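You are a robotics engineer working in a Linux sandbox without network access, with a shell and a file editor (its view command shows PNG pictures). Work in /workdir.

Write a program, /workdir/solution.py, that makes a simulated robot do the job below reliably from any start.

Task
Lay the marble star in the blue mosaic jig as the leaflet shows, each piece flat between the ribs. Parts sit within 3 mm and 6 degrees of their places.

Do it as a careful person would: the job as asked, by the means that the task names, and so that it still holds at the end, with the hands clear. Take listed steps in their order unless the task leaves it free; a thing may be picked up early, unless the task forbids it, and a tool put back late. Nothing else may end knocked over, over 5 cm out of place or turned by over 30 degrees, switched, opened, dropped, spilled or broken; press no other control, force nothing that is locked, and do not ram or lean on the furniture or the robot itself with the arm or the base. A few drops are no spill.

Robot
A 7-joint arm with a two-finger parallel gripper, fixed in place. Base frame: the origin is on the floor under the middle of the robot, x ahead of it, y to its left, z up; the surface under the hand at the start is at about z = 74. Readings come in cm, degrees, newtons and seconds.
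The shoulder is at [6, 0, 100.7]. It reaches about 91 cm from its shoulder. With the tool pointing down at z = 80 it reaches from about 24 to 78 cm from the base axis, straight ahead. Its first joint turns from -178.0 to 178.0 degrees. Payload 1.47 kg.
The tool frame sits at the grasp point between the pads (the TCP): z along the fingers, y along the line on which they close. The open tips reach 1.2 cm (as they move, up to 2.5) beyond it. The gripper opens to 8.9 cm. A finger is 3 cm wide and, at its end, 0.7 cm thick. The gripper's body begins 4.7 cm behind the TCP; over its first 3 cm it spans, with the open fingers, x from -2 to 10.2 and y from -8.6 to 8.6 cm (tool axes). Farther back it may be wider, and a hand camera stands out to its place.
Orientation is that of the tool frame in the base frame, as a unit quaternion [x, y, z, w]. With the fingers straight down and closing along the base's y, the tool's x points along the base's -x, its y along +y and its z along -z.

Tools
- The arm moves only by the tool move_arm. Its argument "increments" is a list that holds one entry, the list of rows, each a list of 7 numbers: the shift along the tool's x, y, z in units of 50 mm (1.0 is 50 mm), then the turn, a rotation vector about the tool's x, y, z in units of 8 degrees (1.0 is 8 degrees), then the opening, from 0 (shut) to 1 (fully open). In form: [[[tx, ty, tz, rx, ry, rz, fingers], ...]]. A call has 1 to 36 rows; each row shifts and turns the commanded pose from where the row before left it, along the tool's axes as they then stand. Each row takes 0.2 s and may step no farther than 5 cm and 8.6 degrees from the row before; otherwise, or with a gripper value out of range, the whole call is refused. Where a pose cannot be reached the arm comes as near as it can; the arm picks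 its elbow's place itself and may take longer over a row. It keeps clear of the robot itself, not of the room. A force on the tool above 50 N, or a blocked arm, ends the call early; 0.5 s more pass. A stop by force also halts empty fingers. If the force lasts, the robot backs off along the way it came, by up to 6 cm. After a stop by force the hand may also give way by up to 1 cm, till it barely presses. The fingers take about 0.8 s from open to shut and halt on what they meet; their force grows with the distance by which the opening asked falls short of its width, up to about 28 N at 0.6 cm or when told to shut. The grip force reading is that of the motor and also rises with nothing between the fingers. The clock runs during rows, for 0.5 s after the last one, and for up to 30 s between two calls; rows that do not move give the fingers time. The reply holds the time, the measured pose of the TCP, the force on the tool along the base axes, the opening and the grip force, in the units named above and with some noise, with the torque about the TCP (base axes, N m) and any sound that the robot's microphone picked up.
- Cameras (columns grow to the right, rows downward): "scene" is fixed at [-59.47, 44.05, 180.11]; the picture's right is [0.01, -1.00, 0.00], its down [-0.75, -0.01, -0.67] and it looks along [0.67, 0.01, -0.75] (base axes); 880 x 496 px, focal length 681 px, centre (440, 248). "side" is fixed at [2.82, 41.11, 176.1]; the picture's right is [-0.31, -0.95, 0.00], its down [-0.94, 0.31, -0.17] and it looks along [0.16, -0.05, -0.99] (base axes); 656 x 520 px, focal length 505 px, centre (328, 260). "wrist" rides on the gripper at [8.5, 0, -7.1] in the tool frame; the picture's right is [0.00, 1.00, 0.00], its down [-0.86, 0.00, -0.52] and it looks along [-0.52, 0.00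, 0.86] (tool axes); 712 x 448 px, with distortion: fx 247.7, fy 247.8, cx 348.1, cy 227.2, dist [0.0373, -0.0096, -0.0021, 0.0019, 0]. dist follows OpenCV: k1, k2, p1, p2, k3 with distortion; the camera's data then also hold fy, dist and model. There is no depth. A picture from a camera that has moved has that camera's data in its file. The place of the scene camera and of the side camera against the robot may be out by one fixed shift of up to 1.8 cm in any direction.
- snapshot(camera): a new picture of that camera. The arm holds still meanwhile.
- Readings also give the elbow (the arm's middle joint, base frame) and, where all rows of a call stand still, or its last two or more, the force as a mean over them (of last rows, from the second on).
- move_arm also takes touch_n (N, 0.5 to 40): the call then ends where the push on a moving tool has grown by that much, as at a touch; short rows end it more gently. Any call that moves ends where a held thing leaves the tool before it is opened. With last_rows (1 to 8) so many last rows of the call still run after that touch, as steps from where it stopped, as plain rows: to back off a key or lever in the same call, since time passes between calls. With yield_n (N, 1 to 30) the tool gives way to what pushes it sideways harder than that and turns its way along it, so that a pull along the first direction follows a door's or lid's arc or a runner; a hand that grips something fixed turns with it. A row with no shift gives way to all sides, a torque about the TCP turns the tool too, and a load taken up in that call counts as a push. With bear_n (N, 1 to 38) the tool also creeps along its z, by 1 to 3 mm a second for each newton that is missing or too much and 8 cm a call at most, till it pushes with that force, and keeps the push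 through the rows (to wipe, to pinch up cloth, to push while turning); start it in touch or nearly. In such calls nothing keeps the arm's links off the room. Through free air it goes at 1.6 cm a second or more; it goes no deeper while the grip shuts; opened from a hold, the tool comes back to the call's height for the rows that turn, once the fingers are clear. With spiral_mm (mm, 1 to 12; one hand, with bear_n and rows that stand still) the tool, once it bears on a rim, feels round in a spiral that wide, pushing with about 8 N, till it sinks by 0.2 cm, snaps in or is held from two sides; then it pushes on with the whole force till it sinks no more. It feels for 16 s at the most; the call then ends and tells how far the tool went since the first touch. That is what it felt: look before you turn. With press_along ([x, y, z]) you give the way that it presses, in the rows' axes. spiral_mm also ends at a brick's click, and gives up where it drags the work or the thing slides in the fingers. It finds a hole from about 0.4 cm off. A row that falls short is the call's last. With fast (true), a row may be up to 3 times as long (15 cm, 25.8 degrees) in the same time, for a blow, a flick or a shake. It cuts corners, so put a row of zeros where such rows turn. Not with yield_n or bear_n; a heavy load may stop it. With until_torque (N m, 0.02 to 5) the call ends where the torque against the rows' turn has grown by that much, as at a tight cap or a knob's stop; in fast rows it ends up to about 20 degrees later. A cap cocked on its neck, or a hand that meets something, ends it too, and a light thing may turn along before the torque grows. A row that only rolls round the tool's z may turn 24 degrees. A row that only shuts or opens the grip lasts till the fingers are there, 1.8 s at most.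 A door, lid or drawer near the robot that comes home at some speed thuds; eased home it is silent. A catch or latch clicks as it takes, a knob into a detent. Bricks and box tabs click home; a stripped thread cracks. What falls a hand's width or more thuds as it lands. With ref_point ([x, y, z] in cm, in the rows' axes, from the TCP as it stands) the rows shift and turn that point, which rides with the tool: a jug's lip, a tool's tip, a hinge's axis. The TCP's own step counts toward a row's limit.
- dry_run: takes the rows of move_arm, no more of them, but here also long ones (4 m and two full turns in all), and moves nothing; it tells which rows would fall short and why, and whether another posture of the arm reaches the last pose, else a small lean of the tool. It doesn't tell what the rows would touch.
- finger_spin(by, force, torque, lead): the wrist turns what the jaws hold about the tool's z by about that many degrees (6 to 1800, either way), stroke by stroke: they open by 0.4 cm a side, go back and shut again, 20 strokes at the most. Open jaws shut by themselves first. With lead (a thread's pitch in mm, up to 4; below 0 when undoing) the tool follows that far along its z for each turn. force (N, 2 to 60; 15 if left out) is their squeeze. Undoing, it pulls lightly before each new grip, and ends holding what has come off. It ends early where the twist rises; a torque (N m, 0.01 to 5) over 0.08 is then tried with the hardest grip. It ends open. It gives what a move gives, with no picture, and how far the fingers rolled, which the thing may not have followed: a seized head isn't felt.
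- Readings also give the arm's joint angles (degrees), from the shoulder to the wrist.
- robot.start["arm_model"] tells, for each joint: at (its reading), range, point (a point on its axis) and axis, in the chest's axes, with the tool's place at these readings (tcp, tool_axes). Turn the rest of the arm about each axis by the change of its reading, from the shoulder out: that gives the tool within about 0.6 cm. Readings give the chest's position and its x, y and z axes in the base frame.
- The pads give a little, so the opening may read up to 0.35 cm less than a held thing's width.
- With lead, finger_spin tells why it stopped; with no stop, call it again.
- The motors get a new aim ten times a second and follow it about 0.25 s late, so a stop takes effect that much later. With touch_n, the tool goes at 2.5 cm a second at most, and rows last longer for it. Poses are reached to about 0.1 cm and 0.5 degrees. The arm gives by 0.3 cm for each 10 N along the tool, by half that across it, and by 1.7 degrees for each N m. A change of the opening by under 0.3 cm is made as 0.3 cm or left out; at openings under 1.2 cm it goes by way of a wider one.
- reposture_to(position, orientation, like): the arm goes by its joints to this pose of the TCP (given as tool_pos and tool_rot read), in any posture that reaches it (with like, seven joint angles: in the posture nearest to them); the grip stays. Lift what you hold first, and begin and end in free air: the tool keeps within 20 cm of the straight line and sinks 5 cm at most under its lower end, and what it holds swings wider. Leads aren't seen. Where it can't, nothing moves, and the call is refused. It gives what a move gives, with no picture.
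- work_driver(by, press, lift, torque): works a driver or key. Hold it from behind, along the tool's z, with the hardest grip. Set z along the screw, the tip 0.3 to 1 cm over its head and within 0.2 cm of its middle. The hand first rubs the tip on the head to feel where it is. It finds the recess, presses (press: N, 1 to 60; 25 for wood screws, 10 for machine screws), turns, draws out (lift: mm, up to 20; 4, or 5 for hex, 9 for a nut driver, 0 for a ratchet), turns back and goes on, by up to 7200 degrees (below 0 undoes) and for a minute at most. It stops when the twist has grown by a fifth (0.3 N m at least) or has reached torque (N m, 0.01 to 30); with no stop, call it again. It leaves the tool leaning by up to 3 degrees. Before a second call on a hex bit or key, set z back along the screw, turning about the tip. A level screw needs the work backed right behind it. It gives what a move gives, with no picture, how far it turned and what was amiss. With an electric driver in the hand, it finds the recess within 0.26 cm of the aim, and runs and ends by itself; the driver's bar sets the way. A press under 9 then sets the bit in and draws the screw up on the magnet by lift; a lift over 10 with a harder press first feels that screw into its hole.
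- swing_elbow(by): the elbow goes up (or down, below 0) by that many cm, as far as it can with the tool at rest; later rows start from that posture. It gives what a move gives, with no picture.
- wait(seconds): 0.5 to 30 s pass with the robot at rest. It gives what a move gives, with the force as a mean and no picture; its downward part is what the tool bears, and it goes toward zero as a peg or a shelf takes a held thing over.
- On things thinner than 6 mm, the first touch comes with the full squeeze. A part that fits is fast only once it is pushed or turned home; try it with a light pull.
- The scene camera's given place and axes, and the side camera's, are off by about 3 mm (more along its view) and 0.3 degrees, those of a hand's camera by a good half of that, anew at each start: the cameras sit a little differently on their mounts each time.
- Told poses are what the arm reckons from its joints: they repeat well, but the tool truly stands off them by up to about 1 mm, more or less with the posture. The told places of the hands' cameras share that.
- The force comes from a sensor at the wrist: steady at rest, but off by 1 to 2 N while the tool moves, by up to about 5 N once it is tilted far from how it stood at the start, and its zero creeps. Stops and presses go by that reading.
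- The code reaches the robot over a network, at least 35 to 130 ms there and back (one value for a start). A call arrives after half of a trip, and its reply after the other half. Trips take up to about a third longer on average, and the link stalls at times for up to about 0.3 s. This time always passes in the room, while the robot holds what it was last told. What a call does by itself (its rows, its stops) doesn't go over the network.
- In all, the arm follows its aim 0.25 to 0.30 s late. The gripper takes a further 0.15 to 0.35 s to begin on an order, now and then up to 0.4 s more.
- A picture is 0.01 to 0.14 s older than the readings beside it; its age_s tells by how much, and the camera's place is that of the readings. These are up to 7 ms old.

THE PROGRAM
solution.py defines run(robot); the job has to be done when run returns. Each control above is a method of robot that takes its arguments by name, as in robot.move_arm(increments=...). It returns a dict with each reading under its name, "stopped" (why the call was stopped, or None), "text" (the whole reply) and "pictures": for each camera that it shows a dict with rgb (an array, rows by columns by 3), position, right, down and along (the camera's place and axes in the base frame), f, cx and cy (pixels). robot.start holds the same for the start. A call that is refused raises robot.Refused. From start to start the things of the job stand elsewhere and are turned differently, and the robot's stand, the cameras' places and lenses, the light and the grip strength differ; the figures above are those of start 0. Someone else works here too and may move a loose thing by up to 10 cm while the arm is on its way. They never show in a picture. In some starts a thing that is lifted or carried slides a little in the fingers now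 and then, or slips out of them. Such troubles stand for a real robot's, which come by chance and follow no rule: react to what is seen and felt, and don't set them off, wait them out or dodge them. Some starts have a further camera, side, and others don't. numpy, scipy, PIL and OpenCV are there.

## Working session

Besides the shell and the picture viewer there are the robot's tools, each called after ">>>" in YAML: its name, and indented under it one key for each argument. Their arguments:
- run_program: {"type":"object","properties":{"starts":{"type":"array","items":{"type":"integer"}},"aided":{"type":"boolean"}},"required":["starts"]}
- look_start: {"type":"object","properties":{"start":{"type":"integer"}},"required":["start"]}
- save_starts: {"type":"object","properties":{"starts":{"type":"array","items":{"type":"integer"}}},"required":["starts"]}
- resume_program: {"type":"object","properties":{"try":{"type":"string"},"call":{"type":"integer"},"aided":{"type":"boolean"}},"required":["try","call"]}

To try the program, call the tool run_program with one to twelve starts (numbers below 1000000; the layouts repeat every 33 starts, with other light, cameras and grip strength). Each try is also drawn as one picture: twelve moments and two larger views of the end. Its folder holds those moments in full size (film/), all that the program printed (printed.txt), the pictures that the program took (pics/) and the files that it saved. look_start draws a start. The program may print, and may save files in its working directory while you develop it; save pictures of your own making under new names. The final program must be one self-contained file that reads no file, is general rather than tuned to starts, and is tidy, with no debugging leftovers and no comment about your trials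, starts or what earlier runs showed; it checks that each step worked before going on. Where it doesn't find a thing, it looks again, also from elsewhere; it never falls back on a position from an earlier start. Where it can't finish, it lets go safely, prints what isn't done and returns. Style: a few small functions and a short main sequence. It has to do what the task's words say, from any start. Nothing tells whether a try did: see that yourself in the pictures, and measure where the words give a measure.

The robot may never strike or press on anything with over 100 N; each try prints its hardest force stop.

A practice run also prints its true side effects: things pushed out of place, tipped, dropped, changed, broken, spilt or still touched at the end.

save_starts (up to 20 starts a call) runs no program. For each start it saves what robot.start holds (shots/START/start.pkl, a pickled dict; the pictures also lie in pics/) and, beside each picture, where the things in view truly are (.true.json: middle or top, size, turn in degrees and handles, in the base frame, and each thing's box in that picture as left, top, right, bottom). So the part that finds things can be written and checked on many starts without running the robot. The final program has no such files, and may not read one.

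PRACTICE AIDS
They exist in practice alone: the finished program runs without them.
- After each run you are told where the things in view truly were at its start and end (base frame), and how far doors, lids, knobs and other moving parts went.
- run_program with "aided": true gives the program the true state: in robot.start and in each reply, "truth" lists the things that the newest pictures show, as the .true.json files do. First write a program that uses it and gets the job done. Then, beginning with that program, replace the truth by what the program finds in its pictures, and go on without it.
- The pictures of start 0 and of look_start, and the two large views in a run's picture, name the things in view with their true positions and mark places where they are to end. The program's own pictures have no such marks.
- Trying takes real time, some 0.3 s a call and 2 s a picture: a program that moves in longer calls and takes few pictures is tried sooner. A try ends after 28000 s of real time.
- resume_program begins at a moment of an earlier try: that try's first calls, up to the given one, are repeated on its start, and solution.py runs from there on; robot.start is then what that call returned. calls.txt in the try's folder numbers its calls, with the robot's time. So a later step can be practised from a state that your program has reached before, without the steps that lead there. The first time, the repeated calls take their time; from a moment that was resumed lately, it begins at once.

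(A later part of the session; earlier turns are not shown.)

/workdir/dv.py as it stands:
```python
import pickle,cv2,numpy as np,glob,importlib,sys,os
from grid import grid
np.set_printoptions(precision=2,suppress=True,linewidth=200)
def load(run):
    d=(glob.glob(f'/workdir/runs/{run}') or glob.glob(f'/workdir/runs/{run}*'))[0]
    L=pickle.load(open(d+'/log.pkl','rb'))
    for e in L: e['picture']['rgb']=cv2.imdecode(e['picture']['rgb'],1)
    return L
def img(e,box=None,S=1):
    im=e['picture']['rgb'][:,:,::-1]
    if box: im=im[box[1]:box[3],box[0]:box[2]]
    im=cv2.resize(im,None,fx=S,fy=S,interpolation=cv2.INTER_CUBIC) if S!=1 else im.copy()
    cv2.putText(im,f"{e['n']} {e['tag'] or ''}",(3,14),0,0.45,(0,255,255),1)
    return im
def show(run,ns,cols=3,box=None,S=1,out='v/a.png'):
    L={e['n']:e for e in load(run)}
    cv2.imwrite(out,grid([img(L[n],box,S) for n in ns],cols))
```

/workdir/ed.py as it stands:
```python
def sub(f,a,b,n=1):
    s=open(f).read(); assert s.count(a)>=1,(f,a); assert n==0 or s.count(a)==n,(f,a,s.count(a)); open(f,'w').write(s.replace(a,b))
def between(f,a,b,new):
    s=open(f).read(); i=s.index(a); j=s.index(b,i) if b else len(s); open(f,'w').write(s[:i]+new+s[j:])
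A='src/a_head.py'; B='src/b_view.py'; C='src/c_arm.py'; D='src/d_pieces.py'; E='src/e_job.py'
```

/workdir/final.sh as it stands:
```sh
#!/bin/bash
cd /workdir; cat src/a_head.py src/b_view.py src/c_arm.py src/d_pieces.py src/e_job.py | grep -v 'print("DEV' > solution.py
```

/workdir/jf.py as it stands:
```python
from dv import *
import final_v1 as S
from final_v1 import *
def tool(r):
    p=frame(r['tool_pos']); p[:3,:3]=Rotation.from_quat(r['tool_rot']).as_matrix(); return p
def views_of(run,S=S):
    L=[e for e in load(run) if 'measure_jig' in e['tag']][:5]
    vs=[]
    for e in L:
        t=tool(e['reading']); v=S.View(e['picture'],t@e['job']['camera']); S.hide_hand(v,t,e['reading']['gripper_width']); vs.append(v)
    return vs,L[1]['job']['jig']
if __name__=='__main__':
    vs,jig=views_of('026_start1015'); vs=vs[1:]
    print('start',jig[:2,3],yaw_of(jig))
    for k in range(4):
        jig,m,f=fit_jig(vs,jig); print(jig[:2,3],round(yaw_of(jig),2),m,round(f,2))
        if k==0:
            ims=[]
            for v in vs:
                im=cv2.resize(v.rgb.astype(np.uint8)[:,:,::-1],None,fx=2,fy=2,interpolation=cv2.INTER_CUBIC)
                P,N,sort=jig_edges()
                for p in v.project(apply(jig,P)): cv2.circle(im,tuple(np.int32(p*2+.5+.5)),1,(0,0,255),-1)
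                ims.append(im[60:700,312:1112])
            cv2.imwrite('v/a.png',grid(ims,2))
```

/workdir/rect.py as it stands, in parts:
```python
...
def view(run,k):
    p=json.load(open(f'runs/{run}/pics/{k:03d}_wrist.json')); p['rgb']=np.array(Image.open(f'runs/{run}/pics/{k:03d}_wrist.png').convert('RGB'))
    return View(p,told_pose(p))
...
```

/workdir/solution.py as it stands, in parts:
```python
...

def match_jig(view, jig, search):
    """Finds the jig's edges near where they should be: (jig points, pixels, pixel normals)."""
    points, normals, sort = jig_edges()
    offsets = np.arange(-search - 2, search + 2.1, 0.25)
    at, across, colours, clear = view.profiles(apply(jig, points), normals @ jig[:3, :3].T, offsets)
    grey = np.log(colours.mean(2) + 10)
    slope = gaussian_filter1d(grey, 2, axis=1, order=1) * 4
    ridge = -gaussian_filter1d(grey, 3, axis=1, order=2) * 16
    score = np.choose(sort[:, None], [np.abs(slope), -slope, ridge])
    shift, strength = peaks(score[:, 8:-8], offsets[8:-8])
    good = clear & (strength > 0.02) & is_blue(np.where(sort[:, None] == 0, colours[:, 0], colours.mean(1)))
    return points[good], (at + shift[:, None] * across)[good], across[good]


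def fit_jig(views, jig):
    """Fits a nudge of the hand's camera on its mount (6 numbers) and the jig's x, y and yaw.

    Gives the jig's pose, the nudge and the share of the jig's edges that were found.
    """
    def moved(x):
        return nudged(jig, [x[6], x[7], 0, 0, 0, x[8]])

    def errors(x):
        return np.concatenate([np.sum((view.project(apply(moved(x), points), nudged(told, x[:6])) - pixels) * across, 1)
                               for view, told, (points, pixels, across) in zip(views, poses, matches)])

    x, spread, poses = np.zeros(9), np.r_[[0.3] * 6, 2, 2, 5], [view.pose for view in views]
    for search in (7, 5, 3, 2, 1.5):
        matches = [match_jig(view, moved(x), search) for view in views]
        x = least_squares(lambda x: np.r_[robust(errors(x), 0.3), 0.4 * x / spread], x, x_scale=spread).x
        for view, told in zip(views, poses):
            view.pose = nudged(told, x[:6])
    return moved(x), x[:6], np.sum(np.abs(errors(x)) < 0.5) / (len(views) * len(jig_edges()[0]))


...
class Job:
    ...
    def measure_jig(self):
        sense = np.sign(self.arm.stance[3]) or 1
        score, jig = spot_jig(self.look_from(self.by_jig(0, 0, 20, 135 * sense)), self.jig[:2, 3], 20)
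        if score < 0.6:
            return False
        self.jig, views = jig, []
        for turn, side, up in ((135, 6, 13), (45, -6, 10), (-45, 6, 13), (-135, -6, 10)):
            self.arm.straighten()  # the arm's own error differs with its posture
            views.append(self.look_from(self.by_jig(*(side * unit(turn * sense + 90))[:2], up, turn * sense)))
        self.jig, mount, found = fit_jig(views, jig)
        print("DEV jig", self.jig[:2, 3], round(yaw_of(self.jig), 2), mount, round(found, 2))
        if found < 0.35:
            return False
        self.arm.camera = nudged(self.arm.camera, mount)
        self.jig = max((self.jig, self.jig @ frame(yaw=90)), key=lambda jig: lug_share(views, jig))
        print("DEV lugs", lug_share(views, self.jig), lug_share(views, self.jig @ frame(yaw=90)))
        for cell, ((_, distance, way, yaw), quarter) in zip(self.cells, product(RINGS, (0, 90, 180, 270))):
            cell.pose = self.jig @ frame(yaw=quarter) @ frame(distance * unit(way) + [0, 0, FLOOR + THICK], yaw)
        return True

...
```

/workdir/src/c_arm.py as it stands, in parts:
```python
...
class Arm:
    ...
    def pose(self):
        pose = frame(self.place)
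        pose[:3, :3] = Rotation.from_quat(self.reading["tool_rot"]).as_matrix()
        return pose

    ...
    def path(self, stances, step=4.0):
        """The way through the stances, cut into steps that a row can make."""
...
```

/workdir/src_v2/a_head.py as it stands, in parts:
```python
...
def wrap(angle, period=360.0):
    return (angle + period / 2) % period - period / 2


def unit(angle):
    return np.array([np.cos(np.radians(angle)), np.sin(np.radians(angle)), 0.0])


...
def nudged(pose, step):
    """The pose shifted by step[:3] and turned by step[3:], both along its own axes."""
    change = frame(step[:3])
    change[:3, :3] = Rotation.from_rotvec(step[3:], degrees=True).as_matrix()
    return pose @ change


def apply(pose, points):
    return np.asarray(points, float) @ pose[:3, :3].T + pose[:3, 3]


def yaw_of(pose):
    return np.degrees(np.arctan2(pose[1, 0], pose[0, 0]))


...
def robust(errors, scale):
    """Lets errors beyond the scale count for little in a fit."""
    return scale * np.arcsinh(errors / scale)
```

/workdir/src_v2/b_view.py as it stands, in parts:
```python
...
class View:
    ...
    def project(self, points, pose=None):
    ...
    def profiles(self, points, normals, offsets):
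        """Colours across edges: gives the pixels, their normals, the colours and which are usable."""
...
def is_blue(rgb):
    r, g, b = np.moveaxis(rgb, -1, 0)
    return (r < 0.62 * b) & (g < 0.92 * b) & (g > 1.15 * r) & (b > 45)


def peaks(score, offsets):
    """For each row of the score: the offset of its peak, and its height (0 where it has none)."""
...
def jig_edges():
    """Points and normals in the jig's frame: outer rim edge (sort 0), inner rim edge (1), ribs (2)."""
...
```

View /workdir/v/a.png

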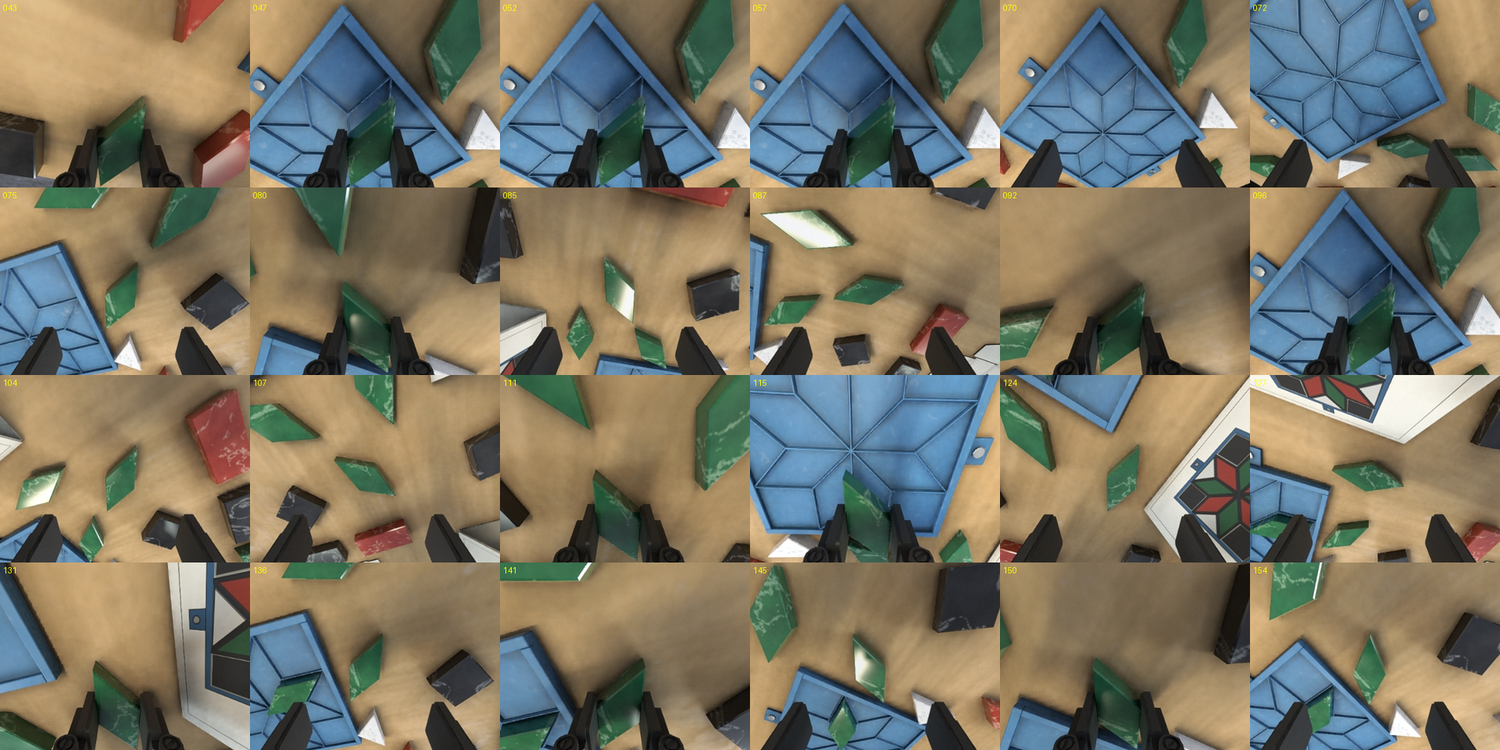

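>>> run_program:
  starts: [1030]
  aided: true

```text
start 1030: the program ran to its end; ended at 927 s after 508 calls; force stops 0; side effects: none; picture: runs/029_start1030/film.png
truly, at the start (base frame, cm): green marble diamond middle [37.4, 29.3, 74.9], turned -4.0 degrees; red marble diamond middle [50.1, 29.1, 74.9], turned 1.0 degrees; green marble diamond middle [57.7, 0.7, 74.9], turned 140.0 degrees; red marble diamond middle [64.7, 28.9, 74.9], turned -24.0 degrees; green marble diamond middle [68.8, 0.5, 74.9], turned 96.0 degrees; red marble diamond middle [38.6, -1.7, 74.9], turned -10.0 degrees; green marble diamond middle [37.2, 9.1, 74.9], turned -56.0 degrees; red marble diamond middle [38.9, 21.0, 74.9], turned 10.0 degrees; white marble triangle middle [50.5, 36.3, 74.9], turned -119.0 degrees; white marble triangle middle [38.7, -11.5, 74.9], turned 112.0 degrees; white marble triangle middle [65.3, 37.9, 74.9], turned -1.0 degrees; white marble triangle middle [48.2, 2.9, 74.9], turned -89.0 degrees; black marble square middle [34.4, 37.9, 74.9], turned 5.0 degrees; black marble square middle [53.8, -9.7, 74.9], turned -56.0 degrees; black marble square middle [47.8, 44.1, 74.9], turned 0.0 degrees; black marble square middle [79.1, -11.1, 74.9], turned -171.0 degrees
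truly, at the end (base frame, cm): green marble diamond middle [64.5, -8.0, 74.9], turned -54.0 degrees; red marble diamond middle [50.1, 29.1, 74.9], turned 1.0 degrees; green marble diamond middle [57.3, 10.0, 75.7], turned 112.0 degrees; red marble diamond middle [64.7, 28.9, 74.9], turned -24.0 degrees; green marble diamond middle [39.1, 28.8, 74.9], turned 20.0 degrees; red marble diamond middle [38.6, -1.7, 74.9], turned -10.0 degrees; green marble diamond middle [36.6, 13.1, 74.9], turned -33.0 degrees; red marble diamond middle [38.9, 21.0, 74.9], turned 10.0 degrees; white marble triangle middle [50.5, 36.3, 74.9], turned -119.0 degrees; white marble triangle middle [38.7, -11.5, 74.9], turned 112.0 degrees; white marble triangle middle [65.3, 37.9, 74.9], turned -1.0 degrees; white marble triangle middle [48.2, 2.9, 74.9], turned -89.0 degrees; black marble square middle [34.4, 37.9, 74.9], turned 5.0 degrees; black marble square middle [53.8, -9.7, 74.9], turned -56.0 degrees; black marble square middle [47.8, 44.1, 74.9], turned 0.0 degrees; black marble square middle [79.1, -11.1, 74.9], turned -171.0 degrees
```

```bash
cd /workdir && cp final_v2.py solution.py; grep -E "jig|check|sight|sag|lower|feel" runs/029_start1030/out.txt | sed 's/DEV //' | cut -c1-120 | head -32; head -22 runs/029_start1030/moves.txt | cut -c1-150
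```

```text
[15] jig [55.   14.51] 1.72 [-0.37  0.17 -0.28 -0.13  1.01 -1.48] 0.46
[28] sag -0.017
[34] check [ 0.02 -0.04  1.35] -0.05 [0.83  nan 0.96 0.17]
[42] check [-0.17 -0.08  1.35] -0.03 [0.96 1.   0.99 0.76]
[45] sight [ 0.01 -0.01 -0.01] tilt 0.1 [0.91 1.   1.   0.93]
[47] lower [0.04 0.   0.25] stopped in row 10: the force on the tool changed by as much as was asked; the commanded pose
[49] sight [ 0.02 -0.01 -0.01] tilt 0.1 [0.71 1.   0.99 0.94]
[51] lower [ 0.02 -0.01  0.24] stopped in row 10: the force on the tool changed by as much as was asked; the commanded p
[53] sight [ 0.02 -0.01 -0.01] tilt 0.1 [0.61 1.   0.99 0.93]
[55] lower [0.04 0.03 0.22] stopped in row 10: the force on the tool changed by as much as was asked; the commanded pose
[71] check [-0.08 -0.01  1.31] 0.01 [ nan 0.63 0.12 0.96]
[81] check [ 0.05 -0.05  1.35] -0.01 [0.96 0.   0.76  nan]
[89] check [ 0.13 -0.    1.3 ] -0.02 [0.98 0.   0.82  nan]
[99] check [-0.07 -0.08  1.34] 0.03 [0.33 0.99 0.87 0.93]
[102] sight [ 0.02 -0.01 -0.  ] tilt 0.4 [0.34 1.   0.99 0.9 ]
[104] lower [ 0.03  0.03 -0.02] None
[108] feel green 0.01
[114] check [ 0.02 -0.07  1.32] -0.02 [0.9   nan 0.78 0.18]
[122] check [-0.1  -0.11  1.35] 0.01 [0.5  0.83 0.95 0.91]
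[125] sight [ 0.02 -0.01  0.01] tilt 0.2 [0.73 0.9  0.67 0.84]
[127] lower [ 0.06 -0.02  0.28] stopped in row 8: the force on the tool changed by as much as was asked; the commanded p
[129] sight [ 0.02 -0.   -0.  ] tilt 0.4 [0.5  0.85 0.81 0.88]
[131] lower [-0.01  0.04  0.31] stopped in row 9: the force on the tool changed by as much as was asked; the commanded p
[133] sight [0.01 0.   0.01] tilt 0.4 [0.42 0.91 0.85 0.89]
[135] lower [ 0.   -0.02  0.31] stopped in row 7: the force on the tool changed by as much as was asked; the commanded p
[155] check [ 0.15 -0.13  1.26] -0.01 [1.   0.74 0.87 0.95]
[158] sight [ 0.02 -0.   -0.02] tilt 0.2 [0.91 0.89 0.91 0.89]
[160] lower [0.01 0.02 0.32] stopped in row 9: the force on the tool changed by as much as was asked; the commanded pose
[162] sight [ 0.02 -0.    0.01] tilt 0.3 [0.85 0.86 0.92 0.96]
[164] lower [ 0.05 -0.    0.29] stopped in row 9: the force on the tool changed by as much as was asked; the commanded p
[166] sight [ 0.01 -0.    0.01] tilt 0.3 [0.85 0.88 0.84 0.96]
[168] lower [-0.01 -0.03  0.3 ] stopped in row 10: the force on the tool changed by as much as was asked; the commanded 
3 find_jig/measure_jig/travel 3.3 [54.45, 13.96, 93.92] w8.88 g0.1 F[-0.2, 0.3, 0.3] [  72   15  -61  112   15   62 -146]  
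5 find_jig/measure_jig/straighten 4.8 [54.45, 13.95, 93.94] w8.88 g0.0 F[0.3, 0.2, 0.2] [  59   11  -46  112    9   61 -142]  
6 find_jig/measure_jig/travel 6.5 [51.95, 9.01, 86.97] w8.88 g0.0 F[-0.2, 0.2, 0.4] [  56   10  -46  125   10   48 -142]  
8 find_jig/measure_jig/straighten 7.5 [51.97, 9.02, 87.0] w8.88 g0.1 F[-0.2, 0.2, 0.4] [  56   10  -46  125   10   48 -142]  
9 find_jig/measure_jig/travel 11.2 [60.2, 11.47, 84.05] w8.88 g0.1 F[-0.1, 0.2, 0.2] [ 56  36 -51 105  33  56 -67]  
11 find_jig/measure_jig/straighten 12.8 [60.19, 11.47, 84.07] w8.88 g0.1 F[-0.3, 0.2, 0.2] [ 27  25 -17 106   9  50 -51]  
12 find_jig/measure_jig/travel 16.6 [57.8, 19.54, 86.99] w8.88 g0.1 F[-0.7, 0.3, 0.1] [ 45  24 -27 105  13  54  36]  
14 find_jig/measure_jig/travel 20.4 [49.61, 17.16, 83.96] w8.88 g0.1 F[-0.1, 0.6, 0.5] [ 65  14 -44 127  14  44 124]  
16 survey/straighten 21.9 [49.62, 17.17, 83.96] w8.88 g0.0 F[-0.2, 0.6, 0.5] [ 65  14 -44 127  14  44 124]  
17 survey/travel 27.6 [44.6, 7.29, 101.95] w8.88 g0.1 F[-0.1, 0.6, 0.2] [ 63 -44 -42 142 -39  59  31]  
19 survey/travel 30.1 [53.26, 30.82, 101.97] w8.88 g0.0 F[-0.4, 1.0, 0.6] [102   8 -72 112  10  46  -7]  
21 survey/travel 33.6 [64.69, -7.71, 101.97] w8.88 g0.0 F[-0.2, 0.8, 0.4] [ 111  -18 -111  105  -24   50   16]  
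23 feel_floor/straighten 43.0 [64.69, -7.7, 101.95] w8.88 g0.0 F[-0.2, 0.2, 0.7] [ 118  -14 -121  105  -17   48   11]  
24 feel_floor/straighten 45.1 [49.59, -5.69, 95.01] w8.88 g0.0 F[-0.3, 0.7, 0.6] [ 111    9 -121  125   10   60   -8]  
25 feel_floor/straighten 46.0 [49.62, -5.69, 95.02] w8.88 g0.1 F[-0.3, 0.8, 0.6] [ 111    9 -121  125   10   60   -8]  
26 feel_floor/straighten 49.2 [49.59, -5.67, 95.0] w8.88 g0.1 F[-0.4, 0.7, 0.6] [ -6  -5  -2 125   0  60   0]  
27 feel_floor/feel/travel 51.6 [48.74, 7.74, 79.66] w0.0 g19.9 F[-0.5, 0.5, 0.4] [  4  10   7 136  -3  34  11]  
28 feel_floor/feel/sink 54.5 [48.7, 7.73, 77.21] w0.0 g20.6 F[-0.5, 0.7, 0.7] [  4  14   6 136  -4  30  11] stopped in row 11: the force on the tool c
29 examine/travel 57.4 [37.24, 29.13, 83.63] w8.88 g0.2 F[-0.2, 0.7, 0.6] [ 20   4  23 137  -2  39  24]  
31 take/travel 59.5 [37.52, 29.47, 80.78] w4.39 g0.0 F[-0.3, 0.7, 0.4] [ 20   9  22 137  -6  35  27]  
32 take/sink 62.6 [37.5, 29.5, 77.17] w4.39 g0.1 F[-0.6, 0.7, 0.7] [ 22  14  20 137 -10  29  30]  
33 take/grip 64.5 [37.52, 29.5, 77.22] w3.4 g27.2 F[-0.5, 0.6, 1.6] [ 22  14  21 137 -10  29  30]  
```

```bash
cd /workdir && cat > jf6.py <<'EOF'
from jf import *
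from multiprocessing import Pool
import glob,os,time
def match_outline(view,jig,search):
    points,normals,sort=jig_edges(); points,normals=points[sort==0],normals[sort==0]
    facing=np.sum((apply(np.linalg.inv(jig),view.pose[:3,3])-points)*normals,1)>0
    points[facing,2]=0
    offsets=np.arange(-search-2,search+2.1,0.25)
    at,across,colours,clear=view.profiles(apply(jig,points),normals@jig[:3,:3].T,offsets)
    tone=np.log(colours.clip(0)+10)
    shift,strength=peaks(gaussian_filter1d(tone[...,0]-tone[...,2],4,axis=1,order=1)*4,offsets)
    good=clear&(strength>0.05)&is_blue(colours[:,0])
    return points[good],(at+shift[:,None]*across)[good],across[good]
def fit3(views,jig,stages):
    def moved(x): return nudged(jig,[x[6],x[7],0,0,0,x[8]])
    def errors(x):
        return np.concatenate([np.sum((v.project(apply(moved(x),P),nudged(t,x[:6]))-px)*ac,1) for v,t,(P,px,ac) in zip(views,poses,matches)])
    x,spread,poses=np.zeros(9),np.r_[[0.3]*6,2,2,5],[v.pose for v in views]
    for match,search,w in stages:
        matches=[match(v,moved(x),search) for v in views]
        x=least_squares(lambda x:np.r_[robust(errors(x),0.3),w*x/spread],x,x_scale=spread).x
        for v,t in zip(views,poses): v.pose=nudged(t,x[:6])
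    f=np.sum(np.abs(errors(x))<0.5)/(len(views)*len(jig_edges()[0]))
    for v,t in zip(views,poses): v.pose=t
    return np.r_[moved(x)[:2,3],wrap(yaw_of(moved(x)),45),x[:6],f]
M,O=match_jig,match_outline
VAR={'old':[(M,s,.4) for s in (7,5,3,2,1.5)],
     'outline':[(O,20,.4),(O,8,.4)]+[(M,s,.4) for s in (3,2,1.5)],
     'outline+prior':[(O,20,2),(O,8,2)]+[(M,s,2) for s in (3,2,1.5)],
     'outline only':[(O,20,2),(O,8,2)]}
def one(run):
    try: vs,jig=views_of(run)
    except Exception: return None
    vs=vs[1:]; rng=np.random.default_rng(1)
    starts=[jig]+[nudged(jig,[*(0.6*unit(rng.uniform(0,360)))[:2],0,0,0,rng.uniform(-2,2)]) for _ in range(4)]
    return run,np.array([[fit3(vs,s,st) for s in starts] for st in VAR.values()])
if __name__=='__main__':
    runs=[os.path.basename(os.path.dirname(f)) for f in sorted(glob.glob('runs/0[12]*/log.pkl')) if f[5:8]>='014']
    R=[r for r in Pool(os.cpu_count()).map(one,runs) if r]; pickle.dump(R,open('jf6.pkl','wb'))
    A=np.array([r[1] for r in R]); best=A[...,9].max((1,2)); print(len(R))
    for k,name in enumerate(VAR):
        a=A[:,k]; print(f'{name:14s} bad fits {(a[...,9]<best[:,None]-.08).sum()}/{a[...,9].size}  yaw rms {np.sqrt((a[...,2]**2).mean()):.3f} max {abs(a[...,2]).max():.2f} found min {a[...,9].min():.2f} mean {a[...,9].mean():.3f} mount sd',a[...,3:9].std((0,1)),'xy diff',np.abs(a[...,:2]-A[:,2,:1,:2]).max().round(2))
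    for r,a in R:
        if '1030' in r or '1015' in r: print(r); print(a[:,0])
EOF
time OMP_NUM_THREADS=1 OPENBLAS_NUM_THREADS=1 python jf6.py
```

```text
53
old            bad fits 66/265  yaw rms 0.489 max 2.39 found min 0.15 mean 0.603 mount sd [0.16 0.16 0.22 0.31 0.33 0.41] xy diff 0.69
outline        bad fits 6/265  yaw rms 0.248 max 2.28 found min 0.43 mean 0.694 mount sd [0.11 0.12 0.19 0.14 0.17 0.24] xy diff 0.32
outline+prior  bad fits 0/265  yaw rms 0.124 max 0.30 found min 0.45 mean 0.696 mount sd [0.11 0.12 0.19 0.11 0.12 0.12] xy diff 0.0
outline only   bad fits 265/265  yaw rms 0.134 max 0.27 found min 0.15 mean 0.198 mount sd [0.1  0.11 0.19 0.08 0.1  0.1 ] xy diff 0.05
026_start1015
[[50.35 -0.66 -0.54  0.13 -0.3   0.03 -0.19 -0.38  0.39  0.43]
 [50.39 -0.64 -0.41  0.14 -0.2   0.05  0.04 -0.44  0.14  0.43]
 [50.4  -0.64 -0.28  0.08 -0.23  0.04 -0.02 -0.31  0.04  0.45]
 [50.44 -0.65 -0.2  -0.   -0.21  0.14  0.05 -0.17  0.07  0.17]]
027_start1015
[[50.26 -0.58 -0.18  0.05 -0.11 -0.16 -0.04 -0.25  0.02  0.58]
 [50.26 -0.58 -0.18  0.05 -0.11 -0.16 -0.04 -0.25  0.02  0.58]
 [50.26 -0.58 -0.17  0.04 -0.11 -0.16 -0.03 -0.22  0.01  0.58]
 [50.28 -0.58 -0.22  0.01 -0.03 -0.08  0.15 -0.17  0.12  0.21]]
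029_start1030
[[55.   14.51  1.72 -0.37  0.17 -0.28 -0.13  1.01 -1.48  0.46]
 [55.37 14.49 -0.19  0.02  0.23 -0.2  -0.15  0.19  0.29  0.74]
 [55.37 14.49 -0.18  0.03  0.23 -0.2  -0.14  0.18  0.27  0.73]
 [55.37 14.49 -0.19  0.02  0.27 -0.12 -0.06  0.19  0.27  0.19]]
real	4m12.422s
user	7m46.174s
sys	0m2.789s
```

```bash
cd /workdir && python - <<'EOF'
from ed import *
sub(B,'''def match_jig(view, jig, search):
''','''def match_outline(view, jig, search):
    """Finds where the blue ends, which can't be taken for another edge: (jig points, pixels, pixel normals)."""
    points, normals, sort = jig_edges()
    points, normals = points[sort == 0], normals[sort == 0]
    facing = np.sum((apply(np.linalg.inv(jig), view.pose[:3, 3]) - points) * normals, 1) > 0
    points[facing, 2] = 0
    offsets = np.arange(-search - 2, search + 2.1, 0.25)
    at, across, colours, clear = view.profiles(apply(jig, points), normals @ jig[:3, :3].T, offsets)
    tone = np.log(colours.clip(0) + 10)
    shift, strength = peaks(gaussian_filter1d(tone[..., 0] - tone[..., 2], 4, axis=1, order=1) * 4, offsets)
    good = clear & (strength > 0.05) & is_blue(colours[:, 0])
    return points[good], (at + shift[:, None] * across)[good], across[good]


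def match_jig(view, jig, search):
''')
sub(B,'''"""Finds the jig's edges near where they should be: (jig points, pixels, pixel normals)."""''','''"""Finds the jig's rim and ribs near where they should be: (jig points, pixels, pixel normals)."""''')
sub(B,'''    for search in (7, 5, 3, 2, 1.5):
        matches = [match_jig(view, moved(x), search) for view in views]
        x = least_squares(lambda x: np.r_[robust(errors(x), 0.3), 0.4 * x / spread], x, x_scale=spread).x
''','''    for match, search in ((match_outline, 20), (match_outline, 8), (match_jig, 3), (match_jig, 2), (match_jig, 1.5)):
        matches = [match(view, moved(x), search) for view in views]
        x = least_squares(lambda x: np.r_[robust(errors(x), 0.3), 2 * x / spread], x, x_scale=spread).x
''')
sub(E,"        if found < 0.35:\n","        if found < 0.35 or np.abs(mount).max() > 0.9:\n")
EOF
./final.sh && cp solution.py final_v3.py && awk 'length>125' solution.py; OMP_NUM_THREADS=1 python - <<'EOF'
from jf import *
import final_v3 as N, time
for run in ('029_start1030','027_start1015','027_start24','022_start103'):
    vs,jig=views_of(run,N); t=time.time(); j,m,f=N.fit_jig(vs[1:],jig); print(run,j[:2,3],round(yaw_of(j),2),m,round(f,2),round(time.time()-t,1),'s')
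EOF
```

```text
029_start1030 [55.37 14.49] -0.18 [ 0.03  0.23 -0.2  -0.14  0.18  0.27] 0.73 0.4 s
027_start1015 [50.26 -0.58] -0.17 [ 0.04 -0.11 -0.16 -0.03 -0.22  0.01] 0.58 0.5 s
027_start24 [50.54  4.43] -0.2 [-0.09 -0.28  0.43  0.01 -0.12  0.17] 0.69 0.4 s
022_start103 [32.46 45.91] -44.99 [ 0.03  0.09 -0.16 -0.09 -0.08 -0.13] 0.56 0.5 s
```

>>> run_program:
  starts: [1030,1015]

```text
start 1030: the program ran to its end; ended at 580 s after 312 calls; force stops 0; side effects: none; picture: runs/030_start1030/film.png
truly, at the start (base frame, cm): green marble diamond middle [37.4, 29.3, 74.9], turned -4.0 degrees; red marble diamond middle [50.1, 29.1, 74.9], turned 1.0 degrees; green marble diamond middle [57.7, 0.7, 74.9], turned 140.0 degrees; red marble diamond middle [64.7, 28.9, 74.9], turned -24.0 degrees; green marble diamond middle [68.8, 0.5, 74.9], turned 96.0 degrees; red marble diamond middle [38.6, -1.7, 74.9], turned -10.0 degrees; green marble diamond middle [37.2, 9.1, 74.9], turned -56.0 degrees; red marble diamond middle [38.9, 21.0, 74.9], turned 10.0 degrees; white marble triangle middle [50.5, 36.3, 74.9], turned -119.0 degrees; white marble triangle middle [38.7, -11.5, 74.9], turned 112.0 degrees; white marble triangle middle [65.3, 37.9, 74.9], turned -1.0 degrees; white marble triangle middle [48.2, 2.9, 74.9], turned -89.0 degrees; black marble square middle [34.4, 37.9, 74.9], turned 5.0 degrees; black marble square middle [53.8, -9.7, 74.9], turned -56.0 degrees; black marble square middle [47.8, 44.1, 74.9], turned 0.0 degrees; black marble square middle [79.1, -11.1, 74.9], turned -171.0 degrees
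truly, at the end (base frame, cm): green marble diamond middle [50.7, 12.6, 75.7], turned 23.0 degrees; red marble diamond middle [60.0, 12.6, 75.7], turned -22.0 degrees; green marble diamond middle [57.4, 9.8, 75.7], turned 112.0 degrees; red marble diamond middle [50.8, 16.4, 75.7], turned -23.0 degrees; green marble diamond middle [60.0, 16.4, 75.7], turned -158.0 degrees; red marble diamond middle [53.5, 9.8, 75.7], turned 67.0 degrees; green marble diamond middle [53.5, 19.0, 75.7], turned -67.0 degrees; red marble diamond middle [57.2, 19.0, 75.7], turned 68.0 degrees; white marble triangle middle [48.0, 14.5, 75.7], turned -179.0 degrees; white marble triangle middle [55.6, 21.9, 75.7], turned 90.0 degrees; white marble triangle middle [62.8, 14.4, 75.7], turned 0.0 degrees; white marble triangle middle [55.4, 7.2, 75.7], turned -89.0 degrees; black marble square middle [48.9, 8.0, 75.7], turned 1.0 degrees; black marble square middle [48.9, 21.1, 75.7], turned 0.0 degrees; black marble square middle [61.8, 21.0, 75.7], turned 0.0 degrees; black marble square middle [61.9, 8.0, 75.7], turned -1.0 degrees
The star is laid.

start 1015: the program ran to its end; ended at 699 s after 384 calls; force stops 0; side effects: none; picture: runs/030_start1015/film.png
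truly, at the start (base frame, cm): green marble diamond middle [33.9, 14.5, 74.9], turned -6.0 degrees; red marble diamond middle [44.7, 14.2, 74.9], turned -1.0 degrees; green marble diamond middle [49.8, -14.4, 74.9], turned -2.0 degrees; red marble diamond middle [55.9, 13.9, 74.9], turned 0.0 degrees; green marble diamond middle [61.5, -16.2, 74.9], turned -88.0 degrees; red marble diamond middle [31.7, -15.8, 74.9], turned -5.0 degrees; green marble diamond middle [32.4, -4.3, 74.9], turned 59.0 degrees; red marble diamond middle [33.1, 6.9, 74.9], turned 157.0 degrees; white marble triangle middle [41.0, 23.2, 74.9], turned -88.0 degrees; white marble triangle middle [30.9, -25.4, 74.9], turned 155.0 degrees; white marble triangle middle [60.9, 25.2, 74.9], turned 179.0 degrees; white marble triangle middle [50.9, -24.0, 74.9], turned 5.0 degrees; black marble square middle [31.7, 21.6, 74.9], turned -106.0 degrees; black marble square middle [41.0, -23.7, 74.9], turned 125.0 degrees; black marble square middle [50.0, 21.3, 74.9], turned 15.0 degrees; black marble square middle [66.4, -26.1, 74.9], turned -113.0 degrees
truly, at the end (base frame, cm): green marble diamond middle [46.0, -2.3, 75.7], turned 23.0 degrees; red marble diamond middle [45.8, 1.4, 75.7], turned -22.0 degrees; green marble diamond middle [55.0, 1.4, 75.7], turned 23.0 degrees; red marble diamond middle [55.0, -2.4, 75.7], turned -22.0 degrees; green marble diamond middle [52.2, -5.1, 75.7], turned -68.0 degrees; red marble diamond middle [52.3, 4.1, 75.7], turned 67.0 degrees; green marble diamond middle [48.4, 4.1, 75.7], turned 113.0 degrees; red marble diamond middle [48.4, -5.2, 75.7], turned 68.0 degrees; white marble triangle middle [43.0, -0.5, 75.7], turned 180.0 degrees; white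 marble triangle middle [50.3, 6.9, 75.7], turned 90.0 degrees; white marble triangle middle [50.3, -7.8, 75.7], turned -90.0 degrees; white marble triangle middle [57.8, -0.4, 75.7], turned 0.0 degrees; black marble square middle [56.9, -7.0, 75.7], turned 180.0 degrees; black marble square middle [57.0, 6.1, 75.7], turned 180.0 degrees; black marble square middle [43.9, 6.1, 75.7], turned 0.0 degrees; black marble square middle [43.9, -7.0, 75.7], turned -89.0 degrees
The grip on a red diamond failed; looking again.
A red diamond sits on a rib; pushing it in.
A white triangle slipped out of the fingers; looking for it.
A white triangle slipped out of the fingers; looking for it.
A black square slipped out of the fingers; looking for it.
A black square slipped out of the fingers; looking for it.
The star is laid.
```

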